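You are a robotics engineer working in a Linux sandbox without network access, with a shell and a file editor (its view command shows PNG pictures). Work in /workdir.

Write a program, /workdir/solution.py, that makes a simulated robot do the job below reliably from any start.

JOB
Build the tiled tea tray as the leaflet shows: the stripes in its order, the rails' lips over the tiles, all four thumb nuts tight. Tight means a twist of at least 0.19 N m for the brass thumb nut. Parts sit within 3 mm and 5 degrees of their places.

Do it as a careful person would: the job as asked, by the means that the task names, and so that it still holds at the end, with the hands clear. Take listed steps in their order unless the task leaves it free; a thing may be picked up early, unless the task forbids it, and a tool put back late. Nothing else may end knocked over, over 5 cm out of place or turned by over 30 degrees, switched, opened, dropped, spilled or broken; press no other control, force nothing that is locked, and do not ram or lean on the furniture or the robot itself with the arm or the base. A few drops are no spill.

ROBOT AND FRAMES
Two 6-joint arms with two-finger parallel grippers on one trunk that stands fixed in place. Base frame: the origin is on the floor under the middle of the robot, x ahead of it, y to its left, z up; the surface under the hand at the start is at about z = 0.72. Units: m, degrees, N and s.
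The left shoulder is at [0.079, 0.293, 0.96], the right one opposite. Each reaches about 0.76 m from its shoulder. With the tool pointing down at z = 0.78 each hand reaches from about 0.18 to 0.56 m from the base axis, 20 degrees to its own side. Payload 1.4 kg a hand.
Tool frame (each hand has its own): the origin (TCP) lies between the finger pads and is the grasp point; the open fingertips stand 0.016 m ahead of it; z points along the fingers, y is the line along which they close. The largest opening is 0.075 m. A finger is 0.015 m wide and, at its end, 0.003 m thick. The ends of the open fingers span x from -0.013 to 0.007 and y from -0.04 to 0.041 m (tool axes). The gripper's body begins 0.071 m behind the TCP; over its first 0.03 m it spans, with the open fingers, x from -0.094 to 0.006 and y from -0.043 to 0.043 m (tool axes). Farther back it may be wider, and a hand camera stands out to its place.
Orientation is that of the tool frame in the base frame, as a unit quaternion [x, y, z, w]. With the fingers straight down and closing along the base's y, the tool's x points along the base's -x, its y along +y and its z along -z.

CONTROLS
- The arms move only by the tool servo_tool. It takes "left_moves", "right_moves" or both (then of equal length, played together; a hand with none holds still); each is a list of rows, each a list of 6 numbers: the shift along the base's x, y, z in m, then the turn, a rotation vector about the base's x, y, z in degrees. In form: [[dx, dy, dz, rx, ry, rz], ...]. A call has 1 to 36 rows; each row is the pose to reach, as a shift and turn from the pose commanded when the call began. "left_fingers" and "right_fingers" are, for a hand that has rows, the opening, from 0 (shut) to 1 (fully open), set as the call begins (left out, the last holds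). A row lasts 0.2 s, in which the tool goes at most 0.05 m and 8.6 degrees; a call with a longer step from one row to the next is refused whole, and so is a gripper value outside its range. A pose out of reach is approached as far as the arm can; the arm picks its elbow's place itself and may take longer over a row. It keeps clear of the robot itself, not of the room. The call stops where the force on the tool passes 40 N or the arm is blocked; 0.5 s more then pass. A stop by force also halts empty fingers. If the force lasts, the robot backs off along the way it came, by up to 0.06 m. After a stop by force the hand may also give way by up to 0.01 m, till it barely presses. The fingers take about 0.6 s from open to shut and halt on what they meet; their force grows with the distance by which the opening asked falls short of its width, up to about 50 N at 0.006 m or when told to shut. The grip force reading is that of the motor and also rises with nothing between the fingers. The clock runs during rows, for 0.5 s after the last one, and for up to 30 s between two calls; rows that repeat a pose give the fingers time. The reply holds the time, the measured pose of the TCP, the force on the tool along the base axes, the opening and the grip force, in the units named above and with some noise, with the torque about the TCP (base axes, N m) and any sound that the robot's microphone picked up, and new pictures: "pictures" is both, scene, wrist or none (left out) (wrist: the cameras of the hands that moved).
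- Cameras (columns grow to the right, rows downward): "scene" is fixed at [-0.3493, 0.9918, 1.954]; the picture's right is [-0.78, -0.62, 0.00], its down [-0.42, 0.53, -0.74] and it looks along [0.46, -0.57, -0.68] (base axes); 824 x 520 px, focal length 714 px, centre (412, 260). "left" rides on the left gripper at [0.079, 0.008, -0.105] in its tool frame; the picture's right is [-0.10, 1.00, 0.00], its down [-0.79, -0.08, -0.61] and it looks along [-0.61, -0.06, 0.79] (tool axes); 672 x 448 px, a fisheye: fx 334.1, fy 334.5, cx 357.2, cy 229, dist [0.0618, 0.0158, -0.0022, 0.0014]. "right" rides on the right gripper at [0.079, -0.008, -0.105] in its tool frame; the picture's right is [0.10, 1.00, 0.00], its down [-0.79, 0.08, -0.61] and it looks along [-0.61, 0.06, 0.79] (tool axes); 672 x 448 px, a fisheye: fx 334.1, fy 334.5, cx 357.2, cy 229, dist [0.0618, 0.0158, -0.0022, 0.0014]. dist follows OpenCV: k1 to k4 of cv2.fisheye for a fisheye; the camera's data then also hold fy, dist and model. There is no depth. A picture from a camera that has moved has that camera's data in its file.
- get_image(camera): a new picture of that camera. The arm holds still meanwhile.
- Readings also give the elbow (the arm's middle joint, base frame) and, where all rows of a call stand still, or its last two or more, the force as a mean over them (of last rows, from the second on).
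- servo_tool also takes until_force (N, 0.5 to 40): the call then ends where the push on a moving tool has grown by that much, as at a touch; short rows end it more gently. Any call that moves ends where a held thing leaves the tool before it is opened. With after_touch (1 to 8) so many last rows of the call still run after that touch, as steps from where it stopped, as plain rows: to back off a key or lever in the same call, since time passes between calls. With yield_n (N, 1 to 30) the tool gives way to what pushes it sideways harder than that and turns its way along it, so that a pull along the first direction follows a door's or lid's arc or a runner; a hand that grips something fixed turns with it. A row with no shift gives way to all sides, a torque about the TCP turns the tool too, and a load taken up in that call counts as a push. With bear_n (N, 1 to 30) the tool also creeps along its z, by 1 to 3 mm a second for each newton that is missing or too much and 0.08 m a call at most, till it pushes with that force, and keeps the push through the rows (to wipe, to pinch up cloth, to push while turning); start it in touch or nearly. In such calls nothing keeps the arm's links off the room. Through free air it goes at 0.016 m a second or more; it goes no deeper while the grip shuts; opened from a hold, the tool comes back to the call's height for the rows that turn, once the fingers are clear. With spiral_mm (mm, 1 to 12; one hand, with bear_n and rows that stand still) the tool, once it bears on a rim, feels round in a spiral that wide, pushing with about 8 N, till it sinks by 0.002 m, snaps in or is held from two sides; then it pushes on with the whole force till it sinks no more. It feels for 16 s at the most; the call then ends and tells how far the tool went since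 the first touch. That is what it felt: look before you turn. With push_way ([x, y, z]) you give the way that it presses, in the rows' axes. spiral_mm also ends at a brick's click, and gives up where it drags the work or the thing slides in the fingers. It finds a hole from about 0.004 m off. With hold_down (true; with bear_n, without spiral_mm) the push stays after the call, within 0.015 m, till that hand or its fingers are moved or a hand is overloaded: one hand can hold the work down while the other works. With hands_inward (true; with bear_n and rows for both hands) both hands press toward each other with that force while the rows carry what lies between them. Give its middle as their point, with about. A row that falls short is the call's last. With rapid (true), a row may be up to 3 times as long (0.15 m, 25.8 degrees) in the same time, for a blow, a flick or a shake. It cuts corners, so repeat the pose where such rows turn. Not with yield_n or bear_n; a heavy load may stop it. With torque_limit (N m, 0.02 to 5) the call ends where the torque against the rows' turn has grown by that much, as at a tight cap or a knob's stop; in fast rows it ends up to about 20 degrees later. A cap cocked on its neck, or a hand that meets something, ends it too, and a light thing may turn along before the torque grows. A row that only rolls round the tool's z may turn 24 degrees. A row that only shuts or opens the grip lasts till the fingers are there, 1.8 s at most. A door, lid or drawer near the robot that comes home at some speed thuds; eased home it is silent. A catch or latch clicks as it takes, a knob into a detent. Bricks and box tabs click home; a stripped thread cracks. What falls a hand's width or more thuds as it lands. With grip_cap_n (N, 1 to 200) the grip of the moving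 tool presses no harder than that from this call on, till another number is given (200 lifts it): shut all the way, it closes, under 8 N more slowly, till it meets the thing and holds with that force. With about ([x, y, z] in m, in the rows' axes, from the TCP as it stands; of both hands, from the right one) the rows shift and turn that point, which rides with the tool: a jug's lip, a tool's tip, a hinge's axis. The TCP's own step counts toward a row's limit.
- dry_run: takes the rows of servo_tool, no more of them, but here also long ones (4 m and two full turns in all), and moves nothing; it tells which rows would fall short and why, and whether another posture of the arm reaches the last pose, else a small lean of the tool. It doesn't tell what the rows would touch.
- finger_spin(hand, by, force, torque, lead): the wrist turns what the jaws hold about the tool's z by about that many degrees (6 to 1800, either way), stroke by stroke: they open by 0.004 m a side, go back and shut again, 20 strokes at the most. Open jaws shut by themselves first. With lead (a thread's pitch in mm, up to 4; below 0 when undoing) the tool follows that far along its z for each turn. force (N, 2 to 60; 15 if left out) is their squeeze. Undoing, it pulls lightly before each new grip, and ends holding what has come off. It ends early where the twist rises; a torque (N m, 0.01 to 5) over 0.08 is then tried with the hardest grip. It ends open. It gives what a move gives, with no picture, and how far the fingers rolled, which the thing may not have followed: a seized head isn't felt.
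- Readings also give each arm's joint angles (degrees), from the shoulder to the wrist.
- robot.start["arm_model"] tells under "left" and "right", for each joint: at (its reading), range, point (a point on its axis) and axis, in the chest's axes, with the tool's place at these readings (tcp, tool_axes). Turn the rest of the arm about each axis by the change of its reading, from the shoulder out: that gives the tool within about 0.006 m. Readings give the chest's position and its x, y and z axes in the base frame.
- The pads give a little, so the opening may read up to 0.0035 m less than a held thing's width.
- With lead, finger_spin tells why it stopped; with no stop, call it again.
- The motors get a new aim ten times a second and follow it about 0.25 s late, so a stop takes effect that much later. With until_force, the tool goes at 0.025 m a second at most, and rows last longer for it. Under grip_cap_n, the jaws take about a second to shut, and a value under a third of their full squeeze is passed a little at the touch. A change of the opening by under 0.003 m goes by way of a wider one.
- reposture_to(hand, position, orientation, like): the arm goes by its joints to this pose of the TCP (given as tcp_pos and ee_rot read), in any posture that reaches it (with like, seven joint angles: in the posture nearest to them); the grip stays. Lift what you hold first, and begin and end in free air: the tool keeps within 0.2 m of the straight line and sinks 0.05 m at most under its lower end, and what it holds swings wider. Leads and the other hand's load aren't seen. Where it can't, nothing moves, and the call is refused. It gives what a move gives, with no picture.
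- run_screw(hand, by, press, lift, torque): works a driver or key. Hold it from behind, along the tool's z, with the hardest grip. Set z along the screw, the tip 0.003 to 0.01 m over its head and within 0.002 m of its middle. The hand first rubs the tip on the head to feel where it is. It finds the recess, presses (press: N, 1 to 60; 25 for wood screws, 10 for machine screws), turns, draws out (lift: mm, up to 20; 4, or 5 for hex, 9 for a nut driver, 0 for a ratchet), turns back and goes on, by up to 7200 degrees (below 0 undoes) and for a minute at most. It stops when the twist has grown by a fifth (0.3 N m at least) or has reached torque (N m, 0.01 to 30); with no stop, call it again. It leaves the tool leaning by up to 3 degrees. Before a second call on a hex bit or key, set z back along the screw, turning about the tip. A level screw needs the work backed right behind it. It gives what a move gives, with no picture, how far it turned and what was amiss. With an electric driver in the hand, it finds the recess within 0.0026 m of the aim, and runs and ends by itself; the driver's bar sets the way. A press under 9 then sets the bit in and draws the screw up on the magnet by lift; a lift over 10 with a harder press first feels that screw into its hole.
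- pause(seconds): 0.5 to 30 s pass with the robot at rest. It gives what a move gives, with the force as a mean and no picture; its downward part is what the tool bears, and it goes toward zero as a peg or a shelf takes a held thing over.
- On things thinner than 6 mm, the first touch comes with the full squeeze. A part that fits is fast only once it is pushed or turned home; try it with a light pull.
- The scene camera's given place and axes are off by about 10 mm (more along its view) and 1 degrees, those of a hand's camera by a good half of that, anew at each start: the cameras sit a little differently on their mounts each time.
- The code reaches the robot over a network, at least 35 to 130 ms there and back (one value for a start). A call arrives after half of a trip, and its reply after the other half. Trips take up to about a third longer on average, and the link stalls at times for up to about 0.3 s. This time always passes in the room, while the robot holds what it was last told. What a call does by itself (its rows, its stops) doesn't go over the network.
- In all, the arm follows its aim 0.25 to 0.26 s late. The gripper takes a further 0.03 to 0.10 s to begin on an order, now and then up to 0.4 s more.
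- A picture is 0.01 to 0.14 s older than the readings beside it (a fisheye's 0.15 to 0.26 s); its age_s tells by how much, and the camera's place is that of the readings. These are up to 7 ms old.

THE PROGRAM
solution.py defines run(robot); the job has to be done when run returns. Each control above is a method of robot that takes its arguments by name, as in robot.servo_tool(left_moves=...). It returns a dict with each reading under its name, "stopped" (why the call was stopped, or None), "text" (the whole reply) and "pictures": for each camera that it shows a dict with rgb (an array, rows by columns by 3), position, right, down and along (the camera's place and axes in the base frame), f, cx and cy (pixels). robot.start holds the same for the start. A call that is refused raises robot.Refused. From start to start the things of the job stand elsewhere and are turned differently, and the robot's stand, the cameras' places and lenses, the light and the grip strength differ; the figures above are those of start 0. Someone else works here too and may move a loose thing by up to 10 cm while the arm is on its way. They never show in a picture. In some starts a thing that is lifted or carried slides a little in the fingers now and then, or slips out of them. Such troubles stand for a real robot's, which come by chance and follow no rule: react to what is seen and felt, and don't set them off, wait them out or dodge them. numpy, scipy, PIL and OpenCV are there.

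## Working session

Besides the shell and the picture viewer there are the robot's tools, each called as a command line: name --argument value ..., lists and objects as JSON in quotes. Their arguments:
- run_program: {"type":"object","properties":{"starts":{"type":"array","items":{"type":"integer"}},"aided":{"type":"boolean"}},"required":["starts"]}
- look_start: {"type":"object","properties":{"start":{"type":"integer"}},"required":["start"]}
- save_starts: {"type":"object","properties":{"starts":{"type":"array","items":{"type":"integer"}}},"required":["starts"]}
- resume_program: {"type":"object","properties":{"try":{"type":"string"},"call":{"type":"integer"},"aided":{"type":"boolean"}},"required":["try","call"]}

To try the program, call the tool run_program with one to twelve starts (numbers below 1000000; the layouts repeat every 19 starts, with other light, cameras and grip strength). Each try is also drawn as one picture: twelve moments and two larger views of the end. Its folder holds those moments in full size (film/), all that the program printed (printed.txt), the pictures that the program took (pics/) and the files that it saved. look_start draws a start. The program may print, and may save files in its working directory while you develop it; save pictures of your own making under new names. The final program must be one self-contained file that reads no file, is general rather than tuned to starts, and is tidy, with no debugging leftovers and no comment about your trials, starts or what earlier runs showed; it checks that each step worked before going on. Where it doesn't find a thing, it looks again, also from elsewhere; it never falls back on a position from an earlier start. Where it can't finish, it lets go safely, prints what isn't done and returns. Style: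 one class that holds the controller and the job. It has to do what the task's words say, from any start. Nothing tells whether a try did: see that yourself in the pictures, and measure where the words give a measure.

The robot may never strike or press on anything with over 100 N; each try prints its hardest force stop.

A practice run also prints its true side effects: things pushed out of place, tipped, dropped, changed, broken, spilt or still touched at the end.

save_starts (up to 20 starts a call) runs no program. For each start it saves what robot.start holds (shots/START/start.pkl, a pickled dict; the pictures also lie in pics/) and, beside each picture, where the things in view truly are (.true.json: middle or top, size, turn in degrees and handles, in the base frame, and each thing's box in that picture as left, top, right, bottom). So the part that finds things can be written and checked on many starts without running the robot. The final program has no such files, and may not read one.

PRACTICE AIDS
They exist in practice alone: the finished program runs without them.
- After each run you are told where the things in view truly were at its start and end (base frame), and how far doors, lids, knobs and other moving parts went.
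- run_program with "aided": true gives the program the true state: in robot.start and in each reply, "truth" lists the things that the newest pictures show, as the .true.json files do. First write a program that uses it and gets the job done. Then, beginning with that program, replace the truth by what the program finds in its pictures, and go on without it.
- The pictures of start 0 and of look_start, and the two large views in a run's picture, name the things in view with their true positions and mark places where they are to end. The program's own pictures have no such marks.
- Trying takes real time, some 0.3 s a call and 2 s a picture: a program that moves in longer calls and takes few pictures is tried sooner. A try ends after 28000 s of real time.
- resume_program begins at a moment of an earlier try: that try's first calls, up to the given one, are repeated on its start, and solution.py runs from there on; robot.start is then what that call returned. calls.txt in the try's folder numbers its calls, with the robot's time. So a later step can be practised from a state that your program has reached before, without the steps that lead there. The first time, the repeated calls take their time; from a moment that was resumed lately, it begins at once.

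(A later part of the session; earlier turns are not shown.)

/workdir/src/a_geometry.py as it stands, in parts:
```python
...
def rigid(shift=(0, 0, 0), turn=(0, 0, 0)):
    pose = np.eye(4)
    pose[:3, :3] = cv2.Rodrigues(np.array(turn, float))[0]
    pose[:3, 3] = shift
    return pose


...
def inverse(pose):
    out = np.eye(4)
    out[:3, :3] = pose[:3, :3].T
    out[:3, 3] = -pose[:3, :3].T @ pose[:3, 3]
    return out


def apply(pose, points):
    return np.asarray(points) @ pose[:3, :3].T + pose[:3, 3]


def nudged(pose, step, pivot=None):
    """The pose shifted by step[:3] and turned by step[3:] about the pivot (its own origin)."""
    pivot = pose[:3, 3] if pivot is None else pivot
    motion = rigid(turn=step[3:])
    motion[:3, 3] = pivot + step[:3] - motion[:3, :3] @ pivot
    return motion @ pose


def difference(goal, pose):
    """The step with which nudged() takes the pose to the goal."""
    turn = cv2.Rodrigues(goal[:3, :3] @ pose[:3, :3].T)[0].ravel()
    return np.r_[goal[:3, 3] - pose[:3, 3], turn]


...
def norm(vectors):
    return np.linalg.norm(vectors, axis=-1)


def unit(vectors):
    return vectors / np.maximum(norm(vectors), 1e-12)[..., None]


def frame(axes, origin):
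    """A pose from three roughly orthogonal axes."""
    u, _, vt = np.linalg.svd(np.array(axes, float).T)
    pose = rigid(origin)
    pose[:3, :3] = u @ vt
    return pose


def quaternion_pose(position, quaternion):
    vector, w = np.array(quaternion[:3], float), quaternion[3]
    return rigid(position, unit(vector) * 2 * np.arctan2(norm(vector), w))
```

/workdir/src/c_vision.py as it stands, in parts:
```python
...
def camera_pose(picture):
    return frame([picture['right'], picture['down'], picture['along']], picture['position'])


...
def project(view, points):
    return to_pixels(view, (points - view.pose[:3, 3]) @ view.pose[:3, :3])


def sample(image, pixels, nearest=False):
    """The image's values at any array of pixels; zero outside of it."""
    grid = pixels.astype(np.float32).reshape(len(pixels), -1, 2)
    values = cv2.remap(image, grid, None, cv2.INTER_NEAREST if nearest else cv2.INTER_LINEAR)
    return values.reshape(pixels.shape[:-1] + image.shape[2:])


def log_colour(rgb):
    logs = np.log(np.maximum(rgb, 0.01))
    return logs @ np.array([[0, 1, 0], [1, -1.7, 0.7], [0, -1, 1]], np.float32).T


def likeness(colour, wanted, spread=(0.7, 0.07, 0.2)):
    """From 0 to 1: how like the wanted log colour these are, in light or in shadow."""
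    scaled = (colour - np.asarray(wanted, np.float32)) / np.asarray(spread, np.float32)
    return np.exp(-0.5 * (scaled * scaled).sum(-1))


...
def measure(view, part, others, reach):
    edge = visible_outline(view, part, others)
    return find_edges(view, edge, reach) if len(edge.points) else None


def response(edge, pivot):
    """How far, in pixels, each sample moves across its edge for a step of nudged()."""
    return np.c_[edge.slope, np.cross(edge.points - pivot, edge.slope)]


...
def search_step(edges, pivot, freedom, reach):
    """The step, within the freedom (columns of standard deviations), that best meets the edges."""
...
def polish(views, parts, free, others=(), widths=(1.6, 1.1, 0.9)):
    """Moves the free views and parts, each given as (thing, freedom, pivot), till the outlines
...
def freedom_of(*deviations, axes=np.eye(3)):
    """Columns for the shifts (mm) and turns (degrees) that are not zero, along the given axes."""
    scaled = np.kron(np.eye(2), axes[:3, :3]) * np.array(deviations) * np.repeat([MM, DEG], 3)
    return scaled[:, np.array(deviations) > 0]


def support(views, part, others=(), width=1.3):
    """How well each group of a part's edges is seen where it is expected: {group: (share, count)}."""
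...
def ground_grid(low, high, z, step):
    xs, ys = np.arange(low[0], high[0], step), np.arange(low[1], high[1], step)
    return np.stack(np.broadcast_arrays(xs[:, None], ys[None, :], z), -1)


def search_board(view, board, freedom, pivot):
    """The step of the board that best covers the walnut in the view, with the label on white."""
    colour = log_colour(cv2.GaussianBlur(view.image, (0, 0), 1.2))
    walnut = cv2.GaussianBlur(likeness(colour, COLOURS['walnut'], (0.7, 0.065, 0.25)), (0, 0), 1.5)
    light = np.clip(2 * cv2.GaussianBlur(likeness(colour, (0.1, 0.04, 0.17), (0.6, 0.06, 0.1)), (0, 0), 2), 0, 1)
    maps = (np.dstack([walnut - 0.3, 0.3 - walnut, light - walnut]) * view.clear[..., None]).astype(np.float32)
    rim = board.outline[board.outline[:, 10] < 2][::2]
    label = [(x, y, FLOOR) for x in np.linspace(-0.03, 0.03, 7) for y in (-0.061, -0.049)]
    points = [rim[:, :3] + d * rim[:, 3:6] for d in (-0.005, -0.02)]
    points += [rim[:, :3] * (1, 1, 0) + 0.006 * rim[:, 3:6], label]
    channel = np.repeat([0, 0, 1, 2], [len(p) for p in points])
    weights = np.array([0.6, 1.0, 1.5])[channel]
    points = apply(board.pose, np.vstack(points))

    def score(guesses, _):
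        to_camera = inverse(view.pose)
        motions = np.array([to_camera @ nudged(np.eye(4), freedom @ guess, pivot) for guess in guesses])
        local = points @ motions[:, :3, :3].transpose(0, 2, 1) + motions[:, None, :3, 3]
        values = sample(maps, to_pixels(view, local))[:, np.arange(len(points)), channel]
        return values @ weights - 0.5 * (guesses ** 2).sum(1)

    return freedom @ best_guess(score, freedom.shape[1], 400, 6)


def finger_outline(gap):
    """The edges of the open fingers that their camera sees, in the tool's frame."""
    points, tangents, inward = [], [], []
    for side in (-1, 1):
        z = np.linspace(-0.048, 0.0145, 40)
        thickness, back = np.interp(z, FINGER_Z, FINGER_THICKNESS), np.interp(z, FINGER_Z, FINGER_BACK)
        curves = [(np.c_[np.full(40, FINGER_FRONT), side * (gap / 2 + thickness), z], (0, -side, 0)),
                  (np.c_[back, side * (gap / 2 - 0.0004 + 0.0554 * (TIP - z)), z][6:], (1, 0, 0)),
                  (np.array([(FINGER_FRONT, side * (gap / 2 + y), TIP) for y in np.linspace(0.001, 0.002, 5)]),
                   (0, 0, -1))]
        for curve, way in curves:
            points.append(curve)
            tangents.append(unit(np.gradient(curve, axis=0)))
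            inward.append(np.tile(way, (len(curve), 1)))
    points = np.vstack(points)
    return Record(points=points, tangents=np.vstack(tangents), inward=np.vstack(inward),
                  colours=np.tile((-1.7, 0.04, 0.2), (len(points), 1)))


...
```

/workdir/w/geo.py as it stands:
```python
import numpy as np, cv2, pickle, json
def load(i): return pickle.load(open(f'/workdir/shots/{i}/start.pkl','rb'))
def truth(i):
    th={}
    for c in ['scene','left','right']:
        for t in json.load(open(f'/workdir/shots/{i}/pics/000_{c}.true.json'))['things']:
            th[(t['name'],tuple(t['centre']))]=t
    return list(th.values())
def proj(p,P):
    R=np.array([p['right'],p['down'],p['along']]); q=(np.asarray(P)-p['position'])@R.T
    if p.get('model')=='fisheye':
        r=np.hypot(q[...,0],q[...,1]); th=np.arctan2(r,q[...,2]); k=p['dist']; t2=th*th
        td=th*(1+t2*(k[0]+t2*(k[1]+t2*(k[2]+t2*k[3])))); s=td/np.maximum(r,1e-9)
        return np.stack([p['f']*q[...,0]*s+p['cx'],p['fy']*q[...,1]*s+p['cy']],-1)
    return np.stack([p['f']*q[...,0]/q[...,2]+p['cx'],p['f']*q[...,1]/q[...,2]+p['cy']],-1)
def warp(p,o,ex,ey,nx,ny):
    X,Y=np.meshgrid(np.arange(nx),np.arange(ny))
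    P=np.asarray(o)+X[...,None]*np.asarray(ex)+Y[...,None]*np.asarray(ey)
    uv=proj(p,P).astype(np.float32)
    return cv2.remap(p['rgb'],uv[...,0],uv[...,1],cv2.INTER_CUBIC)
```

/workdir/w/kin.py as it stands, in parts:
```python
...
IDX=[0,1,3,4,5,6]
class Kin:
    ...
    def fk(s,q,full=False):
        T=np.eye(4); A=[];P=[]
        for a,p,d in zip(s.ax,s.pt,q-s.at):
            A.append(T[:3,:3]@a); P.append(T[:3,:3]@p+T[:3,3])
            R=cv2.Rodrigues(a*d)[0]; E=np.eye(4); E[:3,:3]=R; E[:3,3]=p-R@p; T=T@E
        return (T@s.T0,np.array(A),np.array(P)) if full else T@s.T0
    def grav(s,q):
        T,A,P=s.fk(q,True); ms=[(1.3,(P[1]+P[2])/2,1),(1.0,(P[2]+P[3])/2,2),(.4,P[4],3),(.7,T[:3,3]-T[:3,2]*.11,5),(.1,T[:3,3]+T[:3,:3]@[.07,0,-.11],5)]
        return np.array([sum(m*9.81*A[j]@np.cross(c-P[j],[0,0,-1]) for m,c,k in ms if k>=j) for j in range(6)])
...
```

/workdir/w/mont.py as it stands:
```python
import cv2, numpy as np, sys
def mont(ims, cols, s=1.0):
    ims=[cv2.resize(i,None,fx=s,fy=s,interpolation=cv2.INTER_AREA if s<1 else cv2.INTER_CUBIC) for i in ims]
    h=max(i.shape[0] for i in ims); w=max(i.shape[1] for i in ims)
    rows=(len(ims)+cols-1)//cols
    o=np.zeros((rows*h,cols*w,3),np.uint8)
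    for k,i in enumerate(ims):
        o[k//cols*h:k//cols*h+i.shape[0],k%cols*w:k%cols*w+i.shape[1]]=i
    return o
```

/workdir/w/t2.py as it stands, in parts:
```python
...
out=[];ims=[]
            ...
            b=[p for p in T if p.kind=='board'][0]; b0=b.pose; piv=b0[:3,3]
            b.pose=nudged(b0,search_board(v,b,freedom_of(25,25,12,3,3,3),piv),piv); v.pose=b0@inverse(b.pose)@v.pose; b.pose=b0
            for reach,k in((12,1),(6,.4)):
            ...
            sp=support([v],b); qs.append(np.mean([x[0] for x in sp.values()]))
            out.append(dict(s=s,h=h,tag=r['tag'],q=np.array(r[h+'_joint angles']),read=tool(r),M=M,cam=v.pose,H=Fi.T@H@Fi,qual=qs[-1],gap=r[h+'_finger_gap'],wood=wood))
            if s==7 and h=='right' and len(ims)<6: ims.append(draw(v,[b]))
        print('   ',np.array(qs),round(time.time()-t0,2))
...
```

```bash
cd /workdir; python - <<'E'
p='src/c_vision.py'; s=open(p).read()
a=s.index("def search_board("); b=s.index("def finger_outline")
s=s[:a]+'''def walnut_in(image):
    return likeness(log_colour(image), COLOURS['walnut'], (0.8, 0.07, 0.28))


def lock_on_board(view, board, freedom):
    """Moves a view that may be far off, till the board lies on the walnut patch nearest to it.
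    Returns the information matrix of the view's pose and how well the board's edges then show."""
    patches = (walnut_in(cv2.GaussianBlur(view.image, (0, 0), 1.2)) > 0.3).astype(np.uint8) * view.clear
    patches = cv2.connectedComponents(cv2.morphologyEx(patches, cv2.MORPH_OPEN, np.ones((5, 5))))[1]
    inner = apply(board.pose, ground_grid((-0.15, -0.08), (0.151, 0.081), FLOOR, 0.01))
    hits = np.bincount(sample(patches.astype(np.float32), project(view, inner), True).astype(int).ravel())
    if len(hits) < 2:
        return None, 0.0
    patch = (patches == 1 + hits[1:].argmax()).astype(np.uint8)
    patch = cv2.fillConvexPoly(patch, cv2.convexHull(cv2.findNonZero(patch)), 1)
    border = (patch - cv2.erode(patch, np.ones((3, 3)))) * cv2.erode(view.clear, np.ones((13, 13)))
    inward = cv2.distanceTransform(1 - border, cv2.DIST_L2, 5) * (2.0 * patch - 1).astype(np.float32)
    origin, pivot, total = view.pose, view.pose[:3, 3].copy(), np.zeros(freedom.shape[1])
    for width in (40, 40, 30, 20, 14, 10, 7, 5, 4, 3):
        edge = measure(view, board, [], 1)
        if edge is None:
            return None, 0.0
        offset = sample(inward, project(view, edge.points))
        weight = np.isin(edge.groups, (0, 1)) / (width ** 2 + offset ** 2)
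        rows = -response(edge, pivot) @ freedom
        total += np.linalg.solve(np.eye(len(total)) + rows.T @ (rows * weight[:, None]),
                                 rows.T @ (weight * offset) - total)
        view.pose = nudged(origin, freedom @ total, pivot)
    edge, middle = measure(view, board, [], 7), board.pose[:3, 3]
    if edge is None:
        return None, 0.0
    view.pose = nudged(view.pose, -search_step([edge], middle, freedom_of(2, 2, 2, 0.7, 0.7, 0.4), 7), middle)
    freedom = freedom_of(10, 10, 10, 3, 3, 3)
    information = polish([view], [board], [(view, freedom, view.pose[:3, 3].copy())], widths=(2, 1.5, 1.1, 0.9))
    shares = [share for share, _ in support([view], board).values()]
    scale = np.linalg.inv(freedom)
    return scale.T @ information @ scale, np.mean(shares) if len(shares) > 3 else 0.0


'''+s[b:]
open(p,'w').write(s)
p='w/t2.py'; s=open(p).read()
a=s.index("            b.pose=nudged(b0"); b=s.index("            out.append")
s=s[:a]+"            H,q=lock_on_board(v,b,freedom_of(25,25,25,4,4,4)); qs.append(q)\n"+s[b:].replace("H=Fi.T@H@Fi","H=H").replace("s==7 and h=='right' and len(ims)<6","q<.6 and len(ims)<6")
open(p,'w').write(s)
E
python w/t2.py; python w/t4.py
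```

```text
0 left [167. 138.  97.] 0.82 [-5.55 -9.95  2.36] [-0.03  0.06 -0.12] 0.27
    [0.73 0.7  0.69 0.71 0.8  0.64 0.76 0.79 0.57 0.73 0.72 0.76 0.72] 0.12
0 right [173. 144. 101.] 0.85 [ 6.02 -2.69  0.63] [-0.17 -0.06  0.28] 0.17
    [0.76 0.7  0.7  0.61 0.81 0.74 0.73 0.77 0.8  0.78 0.77 0.75 0.76] 0.16
6 left [210. 180. 133.] 0.86 [ 4.38  2.53 -1.83] [-0.34 -0.22  0.19] 0.24
    [0.72 0.72 0.68 0.76 0.84 0.68 0.69 0.71 0.69 0.74 0.73 0.76 0.71] 0.19
6 right [183. 173. 135.] 0.9 [-8.59 -2.5  17.01] [-0.1  -0.12 -0.31] 0.27
    [0.79 0.74 0.7  0.7  0.82 0.74 0.71 0.8  0.74 0.77 0.74 0.73 0.79] 0.16
7 left [192. 163. 112.] 0.8 [  1.19  -4.34 -10.71] [-0.09 -0.15  0.36] 0.23
    [0.69 0.72 0.67 0.69 0.81 0.65 0.62 0.32 0.72 0.74 0.7  0.7  0.7 ] 0.17
7 right [187. 153. 105.] 0.79 [ 1.78 -7.17 -3.43] [-0.16  0.26  0.22] 0.24
    [0.74 0.73 0.65 0.63 0.74 0.72 0.75 0.49 0.8  0.8  0.74 0.7  0.75] 0.14
13 left [183. 156. 114.] 0.81 [-2.32  0.   -2.55] [ 0.27  0.34 -0.31] 0.16
    [0.67 0.71 0.64 0.55 0.7  0.66 0.   0.52 0.77 0.73 0.68 0.5  0.68] 0.14
13 right [197. 176. 134.] 0.86 [-9.87  6.56  4.38] [ 0.57 -0.57 -0.44] 0.21
    [0.79 0.76 0.69 0.69 0.81 0.76 0.75 0.82 0.76 0.77 0.77 0.75 0.78] 0.16
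0 left 10 [0.98 0.54 0.26 0.09 0.16 0.18] j [-0.5 -0.3  0.7  0.5 -1.7 -1.6] sag [ 0.01 -0.25  0.7  -0.53] 
     b [ 0.  1. -5.] [ 0.4 -0.1  0. ] t [-0.  -0.2 -2.7] [ 0.1 -0.5  0. ] gain% [ 0.3  0.2  0.1 -0.   0.3 -0.1]
0 right 13 [0.4  0.58 0.2  0.09 0.13 0.11] j [ 0.   0.3 -0.2  0.9  0.8 -0.5] sag [ 0.02 -0.11  0.67  0.03] 
     b [ 0.  2. -6.] [-0.5 -0.4  0. ] t [ 0.7 -0.5 -3.9] [-0.2 -0.3 -0. ] gain% [ 0.3  0.2 -0.1  0.   0.1 -0.2]
6 left 13 [0.95 0.52 0.35 0.1  0.23 0.14] j [ 0.2 -0.4  0.1 -3.7 -0.5  4.7] sag [ 0.03 -0.07  0.63 -0.3 ] 
     b [-16.   6.  -1.] [ 0.4 -0.3 -0. ] t [ 1.  -0.3 -0.1] [ 0.1 -0.4 -0.1] gain% [ 0.1 -0.1 -0.4 -0.5 -0.6 -0.1]
6 right 13 [0.87 0.58 0.59 0.14 0.22 0.11] j [ 0.2 -0.8  1.4 -1.8  0.4  1. ] sag [ 0.03 -0.26  1.15 -0.01] 
     b [-5. -0. -1.] [-0.5 -0.1  0. ] t [ 1.8 -0.1 -1. ] [-0.2 -0.4  0. ] gain% [-0.2  0.4 -0.3  0.3 -0.3 -0. ]
7 left 11 [0.5  0.45 0.36 0.09 0.06 0.17] j [-0.3 -0.6  0.1 -0.8  0.3  0.2] sag [ 0.03 -0.05  0.22 -0.5 ] 
     b [-6. -1. -5.] [ 0.2 -0.4  0. ] t [ 0.4 -1.  -0.3] [ 0.  -0.4  0. ] gain% [ 0.6  0.4 -0.1 -0.5 -1.1 -0.1]
7 right 11 [5.56 3.41 1.83 0.75 1.17 0.22] j [-0.4  3.2 -1.6  3.   0.2 -5.3] sag [-0.28 -0.08  0.69 -0.56] 
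     b [ 5.  1. -2.] [-0.3  0.8 -0. ] t [ 1.1  1.7 -3.6] [-0.3 -0.3 -0.2] gain% [-0.1  3.2 -1.1  0.1  1.7  0. ]
13 left 9 [11.9   7.63 12.49  1.17  1.33  0.17] j [ -1.8   3.1 -12.1   5.2   1.4   1.6] sag [-0.09  2.47  6.54  0.85] 
     b [5. 4. 7.] [0.2 1.6 0.1] t [ 3.3 -8.4 -6.5] [ 0.7 -0.1  0. ] gain% [ 1.2  1.7 -9.5 -2.   0.9  0.3]
13 right 10 [1.3  0.5  0.46 0.18 0.32 0.11] j [ 0.  -0.6  1.4  1.6  1.5  0.5] sag [ 0.01 -0.14  0.65 -1.  ] 
     b [ 9.  3. -3.] [-0.7  0.2  0. ] t [ 0.1  0.  -4.3] [-0.1 -0.6  0. ] gain% [ 0.3  0.4  0.   0.6 -0.3 -0.1]
```

```bash
cd /workdir; cat > w/t5.py <<'E'
from lib import *
from kin import Kin, IDX
D=pickle.load(open('w/reg.pkl','rb'))
for s,h in((7,'right'),(13,'left'),(13,'right'),(6,'left')):
    K=Kin(load(s)['arm_model'][h]); L={r['tag']:r for r in pickle.load(open(f'runs/004_start{s}/log.pkl','rb'))}
    print(s,h)
    for v in [v for v in D if v['s']==s and v['h']==h]:
        q=np.radians(v['q'])[IDX]; F0=inverse(K.fk(q))@v['read']; tr=v['cam']@inverse(v['M'])@rigid((-.001,0,.002),(0,.007,0))
        d=least_squares(lambda d:np.r_[difference(K.fk(q+d)@F0,tr)*[1,1,1,.2,.2,.2],d*.001],np.zeros(6)).x
        r=L[v['tag']]; print(' ',v['tag'].ljust(8),round(v['qual'],2),v['q'][IDX].round(),(d/DEG).round(1),K.grav(q)[3:5],r[h+'_force'],r[h+'_moment'],r['stopped'] or '')
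E
python w/t5.py
```

```text
7 right
  right0   0.74 [29. 54. 39. 84. 90. 28.] [-0.4  5.5 -8.9  5.8 -0.4 -5.6] [-0.16  0.2 ] [-8.6, -5.1, -2.7] [0.19, -0.21, 0.02] 
  right1   0.73 [23. 42. 84. 54. 90. 23.] [-0.4  2.5 -3.5  3.1 -0.1 -5.2] [-0.23  0.16] [4.5, 1.9, 0.2] [0.0, 0.01, -0.02] 
  right2   0.65 [36. 71. 32. 77. 90. 36.] [ -0.8  10.1 -17.   11.2  -0.4  -6. ] [-0.19  0.24] [0.0, 2.4, -3.3] [0.02, 0.05, 0.02] 
  right3   0.63 [ 45.  71.  32.  67. 100.  44.] [ -0.9   9.1 -16.7  10.3  -0.6  -6.2] [0.11 0.2 ] [-6.5, -6.3, -0.2] [0.05, 0.01, -0.01] 
  right4   0.74 [ 44.  33.  93.  39. 104.  43.] [-0.4  3.3 -5.1  3.   0.5 -5.6] [0.2  0.16] [2.2, 3.9, 0.1] [0.01, -0.01, -0.03] 
  right5   0.72 [25. 69. 31. 83. 86. 25.] [-0.4  4.4 -5.2  8.   0.2 -5.1] [-0.28  0.2 ] [-10.2, -4.0, -3.0] [0.29, -0.66, -0.03] 
  right6   0.75 [ 30.  52.  62.  64.  89. -19.] [-0.5  3.2 -4.6  3.8  0.  -5.3] [-0.17 -0.13] [-1.0, -0.4, -0.1] [0.01, -0.04, -0.04] 
  right7   0.49 [ 36.  48.  71.  59.  87. -49.] [ 0.2  4.1 -6.   4.5  0.7 -4.4] [-0.06 -0.29] [-3.2, -1.9, -0.2] [0.01, -0.06, 0.0] 
  right8   0.8 [ 28.  34.  95.  34.  67. -54.] [-0.7  2.8 -3.8  4.2 -0.5 -6.1] [ 0.31 -0.13] [0.8, 0.5, -0.1] [-0.03, 0.0, -0.01] 
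  right9   0.8 [ 33.  23. 109.  15.  91.   2.] [-0.8  2.3 -2.3  2.6 -0.6 -6. ] [0.5  0.01] [2.7, 1.3, -1.1] [-0.04, 0.03, 0.02] 
  right10  0.74 [32. 49. 62. 68. 94. 66.] [-0.6  3.4 -5.   4.  -0.5 -5.9] [0.02 0.35] [-4.1, -1.2, -0.4] [0.0, -0.03, 0.02] 
  right11  0.7 [ 34.  47.  68.  66.  93. 104.] [-0.9  2.8 -3.8  3.3 -0.4 -5.9] [0.23 0.38] [-3.7, -2.1, -0.5] [-0.01, -0.01, 0.0] 
  right12  0.75 [30. 47. 52. 78. 92. 30.] [-0.4  3.7 -5.3  4.  -0.3 -5.7] [-0.12  0.19] [-3.2, -1.5, -1.1] [0.03, -0.05, -0.03] 
13 left
  left0    0.67 [29. 55. 38. 78. 90. 28.] [ -1.4   9.5 -11.9  11.8   0.1   1.4] [0.01 0.2 ] [-12.3, 7.4, -7.0] [-0.69, -1.15, -0.03] 
  left1    0.71 [24. 42. 84. 55. 90. 24.] [-1.6  4.8 -8.3  7.4  0.1  1.3] [-0.23  0.17] [6.5, -2.4, -1.5] [0.02, 0.07, 0.0] 
  left2    0.64 [36. 77. 19. 74. 90. 36.] [-1.8  3.9  1.4  7.8  0.1  1.1] [0.05 0.24] [-4.1, 4.0, -1.4] [-0.79, -1.01, 0.01] 
  left3    0.55 [ 45.  77.  27.  72. 100.  44.] [-2.1  2.  -1.2  4.7  0.3  0.8] [-0.04  0.2 ] [4.7, -5.3, -1.8] [0.07, -0.03, 0.08] stopped in row 5 (left hand): the force on the tool passed its limit at 40 N (the readings are from after the stop); the commanded pose is now the measured one
  left4    0.7 [ 45.  38.  95.  40. 104.  43.] [ -2.5   5.4 -16.2   9.   -0.2   0.2] [0.02 0.17] [4.2, -5.8, -1.9] [0.03, 0.05, 0.02] 
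  left5    0.66 [25. 73. 33. 78. 88. 23.] [-1.4  6.1 -8.9 10.5  0.8  1.8] [-0.3   0.18] [-14.4, 6.5, -2.9] [-0.67, -1.4, 0.02] 
  left6    0.0 [ 32.  53.  69.  59.  94. -19.] [-1.2  2.7 -2.6  3.5  1.4  2. ] [-0.25 -0.17] [2.6, -1.8, 0.7] [-0.01, -0.02, 0.02] 
  left7    0.52 [ 38.  47.  82.  50.  94. -48.] [-1.2  2.2 -0.2  1.4  2.1  2. ] [-0.09 -0.34] [4.3, -1.8, -2.5] [0.0, -0.02, 0.02] 
  left8    0.77 [ 30.  34. 105.  24.  74. -52.] [-1.7  4.  -5.   7.4  0.1  0.9] [ 0.31 -0.18] [2.3, -2.2, -0.7] [0.05, -0.02, 0.02] 
  left9    0.73 [ 34.  26. 111.  15.  96.   2.] [-2.2  4.2 -4.6  6.4 -0.5  0.7] [ 0.39 -0.03] [2.7, -1.0, -0.2] [0.03, 0.02, 0.0] 
  left10   0.68 [31. 52. 66. 66. 90. 64.] [-1.7  5.6 -8.6  8.6  0.3  1.1] [-0.12  0.37] [-4.1, 2.9, -0.1] [-0.01, -0.04, -0.02] 
  left11   0.5 [31. 48. 75. 61. 88. 99.] [-2.3  2.6 -2.6  4.4  0.8  0.7] [0.13 0.42] [1.9, 0.0, -0.9] [0.02, -0.01, 0.01] 
  left12   0.68 [30. 50. 56. 78. 92. 29.] [ -1.8   6.7 -10.1   9.1   0.2   1.3] [-0.28  0.18] [1.2, -1.4, -0.8] [-0.01, 0.0, 0.04] 
13 right
  right0   0.79 [26. 50. 46. 83. 90. 26.] [-0.   3.5 -5.3  3.9  1.8  0.3] [-0.21  0.18] [-5.6, -2.3, -2.0] [0.04, -0.05, 0.03] 
  right1   0.76 [21. 40. 88. 52. 90. 21.] [ 0.1  1.8 -2.1  2.1  2.1  0.5] [-0.24  0.15] [3.2, 0.8, -0.1] [-0.03, -0.03, -0.02] 
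  right2   0.69 [34. 66. 42. 72. 90. 34.] [-0.1  4.6 -7.8  5.4  1.9 -0.1] [-0.18  0.23] [-5.1, -3.1, -0.1] [0.03, -0.02, -0.01] 
  right3   0.69 [ 43.  63.  47.  59. 100.  42.] [-0.3  3.9 -6.   4.6  1.6 -0.2] [0.11 0.19] [3.9, 4.0, -0.1] [-0.01, 0.01, 0.05] 
  right4   0.81 [ 42.  30.  99.  36. 103.  41.] [-0.4  1.7 -1.3  1.8  1.5 -0.3] [0.2  0.16] [2.7, 2.1, 0.3] [-0.03, 0.05, -0.03] 
  right5   0.76 [22. 68. 34. 84. 86. 22.] [ 0.2  3.3 -3.8  5.2  2.3  0.9] [-0.37  0.18] [-7.4, -4.3, -1.0] [0.12, -0.34, 0.0] 
  right6   0.75 [ 28.  51.  63.  65.  89. -22.] [ 0.   2.8 -3.9  3.4  2.   0.3] [-0.2  -0.15] [4.2, 1.9, 0.1] [0.03, 0.04, -0.02] 
  right7   0.82 [ 33.  46.  74.  59.  89. -52.] [-0.3  3.7 -5.5  4.9  1.8  0.2] [-0.08 -0.31] [3.9, 2.0, -1.0] [0.02, 0.01, 0.01] 
  right8   0.76 [ 25.  34.  96.  36.  67. -56.] [-0.2  2.2 -2.7  3.2  1.9  0.1] [ 0.28 -0.14] [3.1, 1.5, 0.0] [-0.03, 0.01, -0.02] 
  right9   0.77 [ 29.  22. 110.  17.  89.  -1.] [-0.1  1.6 -1.3  1.8  1.7  0.2] [ 0.47 -0.  ] [2.8, 1.9, -0.2] [0.01, 0.05, 0.07] 
  right10  0.77 [28. 47. 66. 66. 92. 63.] [-0.   2.7 -3.8  3.4  1.9  0.3] [-0.    0.35] [1.9, 1.7, 0.6] [0.0, 0.0, 0.02] 
  right11  0.75 [ 30.  44.  73.  63.  92. 100.] [-0.8  3.4 -5.1  4.5  1.  -0.5] [0.22 0.39] [4.2, 2.0, -0.6] [0.01, -0.01, 0.04] 
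  right12  0.78 [27. 47. 53. 79. 91. 27.] [ 0.2  2.8 -3.8  3.1  1.9  0.3] [-0.17  0.18] [-5.4, -1.6, -0.5] [-0.01, 0.01, -0.05] 
6 left
  left0    0.72 [35. 31. 79. 70. 90. 35.] [ 1.2 -4.1  6.6 -6.7 -0.   5.6] [-0.18  0.24] [-2.5, 1.9, -0.4] [-0.06, 0.0, -0.03] 
  left1    0.72 [ 29.  26. 110.  43.  90.  30.] [ 0.8 -3.1  5.1 -6.2 -0.2  5.3] [-0.2   0.21] [0.4, -1.0, 0.8] [-0.02, 0.02, 0.02] 
  left2    0.68 [43. 48. 75. 56. 90. 43.] [ 1.3 -3.6  7.1 -7.5  0.1  5.7] [-0.14  0.28] [-2.7, 2.6, 0.5] [0.0, 0.0, 0.01] 
  left3    0.76 [ 53.  51.  70.  50. 102.  52.] [ 1.5 -3.   6.4 -6.9  0.   5.9] [0.12 0.23] [-1.9, 3.4, 0.1] [0.0, 0.02, -0.02] 
  left4    0.84 [ 54.  22. 111.  35. 106.  53.] [ 1.8 -2.2  3.8 -4.8  0.2  6.3] [0.19 0.19] [2.0, -1.2, -1.1] [0.01, 0.02, -0.05] 
  left5    0.68 [28. 47. 74. 70. 84. 28.] [ 0.5 -4.   7.6 -8.  -0.2  5.2] [-0.44  0.23] [-3.2, 2.0, 0.1] [0.01, 0.01, 0.05] 
  left6    0.69 [ 36.  38.  87.  56.  90. -14.] [ 1.1 -3.4  6.2 -6.8  0.2  5.8] [-0.25 -0.1 ] [2.2, -2.4, -0.9] [-0.03, -0.02, 0.03] 
  left7    0.71 [ 43.  36.  93.  52.  90. -42.] [ 0.9 -2.3  4.2 -5.3 -0.5  5.6] [-0.16 -0.28] [0.1, 1.6, -0.2] [-0.01, -0.03, 0.04] 
  left8    0.69 [ 35.  22. 115.  28.  71. -48.] [ 1.2 -2.8  4.  -5.   0.5  5.6] [ 0.27 -0.14] [0.7, -0.4, 0.1] [0.05, 0.04, 0.02] 
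  left9    0.74 [ 39.  11. 123.  16.  95.   8.] [ 1.5 -3.   3.9 -4.7  0.6  5.6] [0.43 0.02] [0.9, -1.8, -0.4] [-0.06, -0.01, -0.01] 
  left10   0.73 [36. 33. 90. 58. 90. 70.] [ 0.9 -3.4  5.8 -6.4 -0.2  5.3] [0.01 0.39] [-3.4, 1.9, -0.5] [0.0, -0.02, -0.05] 
  left11   0.76 [ 38.  31.  96.  54.  90. 108.] [ 0.8 -3.1  5.4 -6.2 -0.3  5.6] [0.28 0.39] [2.7, -1.6, -0.4] [0.01, 0.05, -0.03] 
  left12   0.71 [35. 31. 79. 70. 90. 35.] [ 1.1 -4.   6.5 -6.6 -0.1  5.6] [-0.19  0.24] [-1.4, 0.9, -1.0] [-0.03, 0.04, 0.01] 
```

```bash
cd /workdir; cat > w/t4.py <<'E'
from lib import *
from kin import Kin, IDX
D=pickle.load(open('w/reg.pkl','rb'))
def model(v,K,th):
    q=np.radians(v['q'])[IDX]; g=v['g']
    dq=th[:6]+th[6:12]*g
    T,A,P=K.fk(q+dq,True); T=T@v['F0']; T[:3,3]+=th[24]*unit(P[2]-P[1])+th[25]*unit(P[3]-P[2])+th[26]*A[1]
    return nudged(T,th[12:18],np.array([.06,.3 if v['h']=='left' else -.3,.96]))@rigid(th[18:21],th[21:24])
sg=np.r_[[.06]*6,[.0,.002,.004,.02,.02,.0],[.008]*3,[.01]*3,[.003]*3,[.008]*3,[.004]*3]
m=np.ones(27); var={}
var['all']=m.copy(); x=m.copy(); x[24:]=0; var['nolink']=x; x=m.copy(); x[12:15]=0; var['nobase']=x
for s in(0,6,7,13):
  for h in SIDES:
    K=Kin(load(s)['arm_model'][h]); L={r['tag']:r for r in pickle.load(open(f'runs/004_start{s}/log.pkl','rb'))}
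    W=[v for v in D if v['s']==s and v['h']==h and v['qual']>.6 and norm(np.array(L[v['tag']][h+'_moment']))<.2 and not (s==7 and v['tag'] in('right2','right3')) and v['tag']!='left4']
    for v in W:
        q=np.radians(v['q'])[IDX]; v['g']=K.grav(q); v['F0']=inverse(K.fk(q))@v['read']; v['true']=v['cam']@inverse(v['M'])
    for name,use in var.items():
        use=use*sg
        def res(z):
            th=z[:27]*use; o=[]
            for v in W:
                m=nudged(model(v,K,th),np.r_[z[27:29]*.0005,0,0,0,z[29]*.006],np.array([.43,0,.72])); o.append(difference(v['true'],m)/[.0006,.0006,.0006,.002,.002,.002])
            return np.r_[np.ravel(o),z]
        z=np.zeros(30); r=least_squares(res,z,max_nfev=6); z=r.x
        E=res(z)[:-30].reshape(-1,6)*[.6,.6,.6,.115,.115,.115]; th=z[:27]*use
        print(s,h[0],name[:6],len(W),round(r.cost),np.sqrt((E**2).mean(0)),*(['j',(th[:6]/DEG).round(1),'b',(th[12:15]*1e3).round(),(th[15:18]/DEG).round(1),'t',(th[18:21]*1e3).round(1),(th[21:24]/DEG).round(1),'L',(th[24:]*1e3).round(1)] if name=='all' else []))
E
python w/t4.py
```

```text
0 l all 11 59 [0.8  0.59 0.22 0.1  0.22 0.18] j [-0.4 -0.6  0.5  0.8 -1.8 -1.7] b [-3.  0. -6.] [0.8 0.1 0. ] t [ 0.2 -0.9 -3.6] [ 0.1 -0.5  0. ] L [-0.5  1.   2.9]
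0 l nolink 11 60 [0.83 0.6  0.23 0.11 0.22 0.18]
0 l nobase 11 64 [0.85 0.75 0.18 0.1  0.22 0.18]
0 r all 13 34 [0.44 0.54 0.2  0.1  0.13 0.14] j [ 0.   0.2 -0.6  1.2  0.9 -0.5] b [-1.  2. -7.] [-0.4 -0.3 -0. ] t [ 0.3 -0.3 -3.9] [-0.2 -0.3 -0. ] L [0.1 0.  0.9]
0 r nolink 13 34 [0.44 0.53 0.2  0.1  0.13 0.14]
0 r nobase 13 39 [0.6  0.6  0.25 0.1  0.13 0.14]
6 l all 12 63 [0.9  0.53 0.35 0.14 0.2  0.15] j [ 0.1 -0.5 -0.6 -3.2 -0.4  4.5] b [-17.   5.  -3.] [ 0.7  0.2 -0. ] t [ 1.1 -0.5 -2.5] [ 0.2 -0.4 -0.1] L [-0.9 -2.2  0.6]
6 l nolink 12 65 [0.92 0.52 0.45 0.14 0.2  0.15]
6 l nobase 12 127 [1.15 1.28 0.81 0.16 0.23 0.15]
6 r all 13 65 [0.78 0.58 0.53 0.14 0.21 0.12] j [ 0.2 -1.2  0.8 -1.3  0.3  1.1] b [-5.  0. -5.] [-0.5 -0.1  0. ] t [ 1.6  0.2 -0.8] [-0.1 -0.5  0. ] L [ 1.1 -2.6 -1.2]
6 r nolink 13 68 [0.84 0.58 0.65 0.14 0.21 0.11]
6 r nobase 13 74 [0.92 0.69 0.58 0.14 0.21 0.12]
7 l all 11 114 [1.15 0.69 0.41 0.12 0.37 0.2 ] j [-0.2 -1.5  0.5 -0.8  0.1  0.3] b [-4.  3. -5.] [ 0.7 -0.1  0. ] t [ 1.2 -1.3  2.1] [ 0.  -0.3  0. ] L [ 2.3 -1.  -5. ]
7 l nolink 11 117 [1.24 0.71 0.4  0.11 0.37 0.21]
7 l nobase 11 121 [1.22 0.82 0.47 0.12 0.37 0.21]
7 r all 8 161 [0.96 1.61 1.08 0.22 0.36 0.27] j [ 0.4  1.8 -3.7  3.8  0.6 -4.8] b [ -4.  18. -12.] [ 1.  -0.7  0. ] t [-0.7  1.1 -6.7] [-0.2 -0.6 -0.1] L [  0.3  -0.7 -24.3]
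7 r nolink 8 217 [2.11 2.1  1.09 0.24 0.4  0.32]
7 r nobase 8 181 [1.6  1.69 1.28 0.21 0.35 0.28]
13 l all 5 109 [1.1  0.8  1.7  0.2  0.38 0.14] j [-0.4 -4.7 -5.5  8.2 -0.8  2.7] b [ 25.   8. -17.] [ 0.7 -0.7  0. ] t [ 0.1 -2.2 -0.3] [-0.1 -0.2 -0. ] L [-4.4  2.2 -6.8]
13 l nolink 5 113 [1.3  0.81 1.63 0.2  0.39 0.15]
13 l nobase 5 141 [1.14 1.64 2.1  0.24 0.37 0.14]
13 r all 12 95 [1.07 0.68 0.42 0.19 0.27 0.13] j [-0.  -2.2  1.4  2.8  1.5  0.3] b [ 9.  2. -9.] [-0.9  0.6 -0. ] t [-0.1  0.7 -4.5] [-0.1 -0.8  0. ] L [0.3 0.5 0.9]
13 r nolink 12 95 [1.06 0.68 0.41 0.18 0.27 0.13]
13 r nobase 12 114 [1.23 0.89 0.67 0.2  0.28 0.13]
```

```bash
cd /workdir; cat > src/d_arm.py <<'E'

# ---------------------------------------------------------------- the arms
# Joints: azimuth, shoulder, elbow, wrist pitch, wrist lean and roll.  All of this takes stacks.

DOWN = np.diag([-1.0, 1.0, -1.0, 1.0])
SHOULDER_OUT, UPPER_ARM, FOREARM, ELBOW_STRAIGHT = 0.020, 0.264, 0.2522, 13.75 * DEG
WRIST, HAND, TCP_ASIDE = 0.0739, 0.1665, 0.0442
JOINT_LOW = np.array([-120, -20, 27, -60, -60, -113]) * DEG
JOINT_HIGH = np.array([120, 105, 155, 82, 60, 113]) * DEG
# Spread of an arm's errors: joint offsets, wrist sag, pose of its foot, pose of its tool.
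ARM_ERRORS = np.r_[np.full(6, 3.5 * DEG), 0.5 * DEG, 0.3 * DEG, np.full(3, 0.01), np.full(3, 0.6 * DEG),
                   np.full(3, 0.002), np.full(3, 0.4 * DEG)]


def about(axis, angle):
    angle = np.asarray(angle, float)
    pose = np.tile(np.eye(4), angle.shape + (1, 1))
    i, j = (axis + 1) % 3, (axis + 2) % 3
    pose[..., i, i] = pose[..., j, j] = np.cos(angle)
    pose[..., j, i], pose[..., i, j] = np.sin(angle), -np.sin(angle)
    return pose


def tool_pose(position, yaw=0.0, tilt=0.0, lean=0.0):
    """Fingers down; tilt points them away from the camera, lean to one side."""
    return rigid(position) @ about(2, yaw) @ about(0, lean) @ about(1, -tilt) @ DOWN


def forward(joints):
    """The tool's pose in the frame of the arm's foot."""
    azimuth, shoulder, elbow, pitch, lean, roll = np.moveaxis(joints, -1, 0)
    return (about(2, azimuth) @ rigid((SHOULDER_OUT, 0, 0)) @ about(1, shoulder) @ rigid((0, 0, UPPER_ARM))
            @ about(1, elbow - ELBOW_STRAIGHT) @ rigid((0, 0, FOREARM)) @ about(1, pitch + ELBOW_STRAIGHT - np.pi)
            @ rigid((0, 0, -WRIST)) @ about(0, lean) @ about(2, roll) @ rigid((-TCP_ASIDE, 0, -HAND)) @ DOWN)


def backward(pose):
    """The joints for a tool pose.  Out of reach, the elbow goes on past straight."""
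    wrist = pose[..., :3, 3] - TCP_ASIDE * pose[..., :3, 0] - HAND * pose[..., :3, 2]
    azimuth = np.arctan2(wrist[..., 1], wrist[..., 0])
    turn = about(2, -azimuth) @ pose @ DOWN
    slant = np.arctan2(turn[..., 0, 2], turn[..., 2, 2])
    out = norm(wrist[..., :2]) + WRIST * np.sin(slant) - SHOULDER_OUT
    up = wrist[..., 2] + WRIST * np.cos(slant)
    cosine = (out ** 2 + up ** 2 - UPPER_ARM ** 2 - FOREARM ** 2) / (2 * UPPER_ARM * FOREARM)
    bend = np.arccos(np.clip(cosine, -1, 1)) - 3 * np.maximum(cosine - 1, 0)
    shoulder = np.arctan2(out, up) - np.arctan2(FOREARM * np.sin(bend), UPPER_ARM + FOREARM * np.cos(bend))
    elbow = bend + ELBOW_STRAIGHT
    return np.stack([azimuth, shoulder, elbow, slant + np.pi - shoulder - elbow,
                     -np.arcsin(np.clip(turn[..., 1, 2], -1, 1)), np.arctan2(turn[..., 1, 0], turn[..., 1, 1])], -1)


def joint_offsets(errors, joints):
    offsets = np.zeros_like(joints) + errors[:6]
    offsets[..., 3] += errors[6] * np.sin(np.pi - joints[..., 1:4].sum(-1))
    offsets[..., 4] -= errors[7] * np.sin(joints[..., 4])
    return offsets


def true_tool(foot, errors, read):
    """Where the tool truly is when it reads like that."""
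    joints = backward(inverse(foot) @ read)
    return (foot @ rigid(errors[8:11], errors[11:14]) @ forward(joints + joint_offsets(errors, joints))
            @ rigid(errors[14:17], errors[17:20]))


def joints_for(foot, errors, tool):
    """The joints, as read and as they truly are, that put the tool there."""
    joints = backward(inverse(foot @ rigid(errors[8:11], errors[11:14])) @ tool
                      @ inverse(rigid(errors[14:17], errors[17:20])))
    return joints - joint_offsets(errors, joints), joints


def joint_room(joints):
    """The least distance of any joint from its limit; negative beyond it."""
    return np.minimum(joints - JOINT_LOW, JOINT_HIGH - joints).min(-1)

E
cat > w/t6.py <<'E'
from lib import *
L=pickle.load(open('runs/004_start0/log.pkl','rb'))
r=L[3]; print({k:v for k,v in r.items() if k not in('pictures','truth','text')}); print({k:v for k,v in r['pictures']['right'].items() if k!='rgb'})
for r in L[::4]:
    h=r['hand']; T=quaternion_pose(r[h+'_tcp_pos'],r[h+'_ee_rot']); foot=rigid((.06,.3 if h=='left' else -.3,.96)); q=backward(inverse(foot)@T)
    M=inverse(T)@camera_pose(r['pictures'][h])
    print(h,(q/DEG).round(1),r[h+'_joint angles'],abs(foot@forward(q)-T).max().round(6),M[:3,3]*1e3,difference(M,np.eye(4))[3:]/DEG)
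E
python w/t6.py
```

```text
{'stopped': None, 't': 8.7, 'left_tcp_pos': [0.2998, 0.4204, 0.9509], 'left_ee_rot': [-0.001, 1.0, 0.004, -0.001], 'left_force': [-0.6, -0.3, -0.5], 'left_mean force': [-0.96, -0.15, -0.58], 'left_moment': [0.05, 0.0, 0.02], 'left_finger_gap': 0.0748, 'left_finger_force': 0.0, 'left_joint angles': [-22.8, 8.1, 0.0, 102.5, 69.3, 90.4, -22.7], 'left_elbow': [0.1118, 0.3226, 1.2219], 'right_tcp_pos': [0.399, 0.0091, 0.8079], 'right_ee_rot': [-0.002, 0.992, 0.001, 0.128], 'right_force': [0.3, 0.5, -1.4], 'right_mean force': [-0.02, 1.0, -0.75], 'right_moment': [0.02, 0.01, -0.01], 'right_finger_gap': 0.0747, 'right_finger_force': 0.0, 'right_joint angles': [42.3, 45.9, 0.0, 79.0, 44.0, 99.7, 41.1], 'right_elbow': [0.2133, -0.1591, 1.144], "right joints allow a turn about the tool's z of": [70.0, -160.0], 'chest position': [-0.0, 0.0, 0.9601], 'chest axes': [[1.0, 0.0, 0.0], [0.0, 1.0, 0.0], [0.0, 0.0, 1.0]], 'tag': 'right3', 'hand': 'right'}
{'position': array([0.3 , 0.  , 0.89]), 'right': array([-0.1 ,  0.99, -0.02]), 'down': array([0.61, 0.08, 0.79]), 'along': array([ 0.79,  0.06, -0.61]), 'f': 334.1, 'cx': 357.2, 'cy': 229.0, 'fy': 334.5, 'dist': array([ 0.06,  0.02, -0.  ,  0.  ]), 'model': 'fisheye', 'age_s': 0.165}
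right [ 22.5  32.8  75.2  71.7  -0.1 -22.3] [22.5, 32.8, 0.0, 75.3, 71.6, 90.1, 22.3] 0.0 [  78.51   -8.28 -104.27] [-30.53 -27.74  81.12]
right [ 41.1  18.  116.5  30.3 -12.9 -39.5] [41.1, 18.0, 0.0, 116.6, 30.3, 102.9, 39.5] 0.0 [  78.99   -7.99 -104.35] [-30.52 -27.74  81.07]
right [ 21.1  24.6 109.6  34.5  22.1  61.4] [21.0, 24.6, 0.0, 109.6, 34.3, 67.8, -61.4] 0.0 [  79.51   -8.5  -104.32] [-30.55 -27.75  81.09]
right [ 22.6  33.2  75.   71.5  -0.1 -22.6] [22.6, 33.2, 0.0, 75.0, 71.6, 90.0, 22.6] 0.0 [  78.48   -8.   -104.61] [-30.5  -27.71  81.11]
right [-15.7  29.7 112.1  31.6  24.1  74.4] [-15.7, 29.7, 0.0, 112.1, 31.6, 65.9, -74.4] 0.0 [  79.38   -8.56 -104.86] [-30.48 -27.71  81.09]
left [-47.5  77.2  17.8  80.1   5.5  47.2] [47.6, 76.0, 0.0, 20.3, 78.7, 95.5, 47.2] 0.0 [  78.9     7.73 -103.81] [-28.47 -31.48  91.72]
left [-42.3  48.4  71.6  63.8   2.8 -42.4] [42.3, 48.4, 0.0, 71.7, 63.8, 92.8, -42.4] 0.0 [  79.24    8.45 -104.2 ] [-28.44 -31.36  91.74]
left [-35.1  39.2  83.1  56.8  -4.6 105. ] [35.2, 39.1, 0.0, 83.2, 56.7, 85.5, 105.1] 0.0 [  79.16    7.05 -104.06] [-28.41 -31.43  91.64]
```

```bash
cd /workdir; cat > w/t6.py <<'E'
from lib import *
L=pickle.load(open('runs/004_start0/log.pkl','rb'))
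for r in L[2:4]: print({k:(v.tolist() if hasattr(v,'tolist') else v) for k,v in r['pictures']['right'].items() if k!='rgb'})
O=[]
for r in L:
    h=r['hand']; T=quaternion_pose(r[h+'_tcp_pos'],r[h+'_ee_rot']); C=camera_pose(r['pictures'][h])
    if h=='right': O.append((T,C))
M=np.mean([inverse(T)@C for T,C in O],0); M=frame(M[:3,:3].T,M[:3,3]); print(M.round(5).tolist())
for T,C in O: d=difference(C,T@M); print(d[:3]*1e3,d[3:]/DEG)
E
python w/t6.py; cat runs/004_start0/calls.txt | head -8; ls runs/004_start0/pics | head -5; ls runs/004_start0/
```

```text
{'position': [0.3224, -0.0691, 0.9134], 'right': [-0.1001, 0.995, 0.0026], 'down': [0.7837, 0.0773, 0.6163], 'along': [0.613, 0.0637, -0.7875], 'f': 334.1, 'cx': 357.2, 'cy': 229.0, 'fy': 334.5, 'dist': [0.0618, 0.0158, -0.0022, 0.0014], 'model': 'fisheye', 'age_s': 0.166}
{'position': [0.2967, 0.0004, 0.8889], 'right': [-0.0995, 0.9947, -0.0238], 'down': [0.6059, 0.0794, 0.7916], 'along': [0.7893, 0.0643, -0.6106], 'f': 334.1, 'cx': 357.2, 'cy': 229.0, 'fy': 334.5, 'dist': [0.0618, 0.0158, -0.0022, 0.0014], 'model': 'fisheye', 'age_s': 0.165}
[[0.09779, -0.78705, -0.60909, 0.07888], [0.99521, 0.07777, 0.05928, -0.00801], [0.00071, -0.61197, 0.79088, -0.10441], [0.0, 0.0, 0.0, 1.0]]
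[ 0.37 -0.27 -0.13] [ 0.01  0.   -0.04]
[ 0.09 -0.3   0.19] [0.04 0.02 0.01]
[ 0.18 -0.11 -0.1 ] [-0.01  0.05  0.02]
[ 0.46 -0.14  0.05] [0.01 0.03 0.05]
[-0.09  0.02 -0.1 ] [-0.01  0.01 -0.01]
[ 0.16 -0.12 -0.37] [-0.05 -0.08  0.  ]
[ 0.12 -0.38 -0.03] [-0.02  0.06 -0.05]
[ 0.18 -0.69  0.19] [-0.07 -0.02  0.07]
[ 0.43 -0.58 -0.35] [ 0.01  0.02 -0.02]
[-0.15 -0.33 -0.51] [ 0.04 -0.05 -0.01]
[0.33 0.07 0.16] [-0.04 -0.04  0.06]
[ 0.67 -0.1   0.15] [-0.05 -0.02  0.03]
[0.39 0.01 0.21] [ 0.    0.04 -0.03]
[ 0.58  0.07 -0.17] [-0.05 -0.   -0.04]
[ 0.86  0.11 -0.04] [-0.01 -0.01  0.05]
[ 0.84  0.52 -0.13] [-0.03 -0.05 -0.02]
[ 0.16 -0.84  0.19] [-0.05  0.02 -0.02]
1 2.0 s servo_tool
2 3.6 s servo_tool
3 5.3 s servo_tool
4 7.1 s servo_tool
5 8.7 s servo_tool
6 10.5 s servo_tool
7 12.5 s servo_tool
8 15.0 s servo_tool
000_left.json
000_left.png
000_right.json
000_right.png
000_scene.json
calls.txt
film
film.png
log.pkl
pics
printed.txt
solution.py
```

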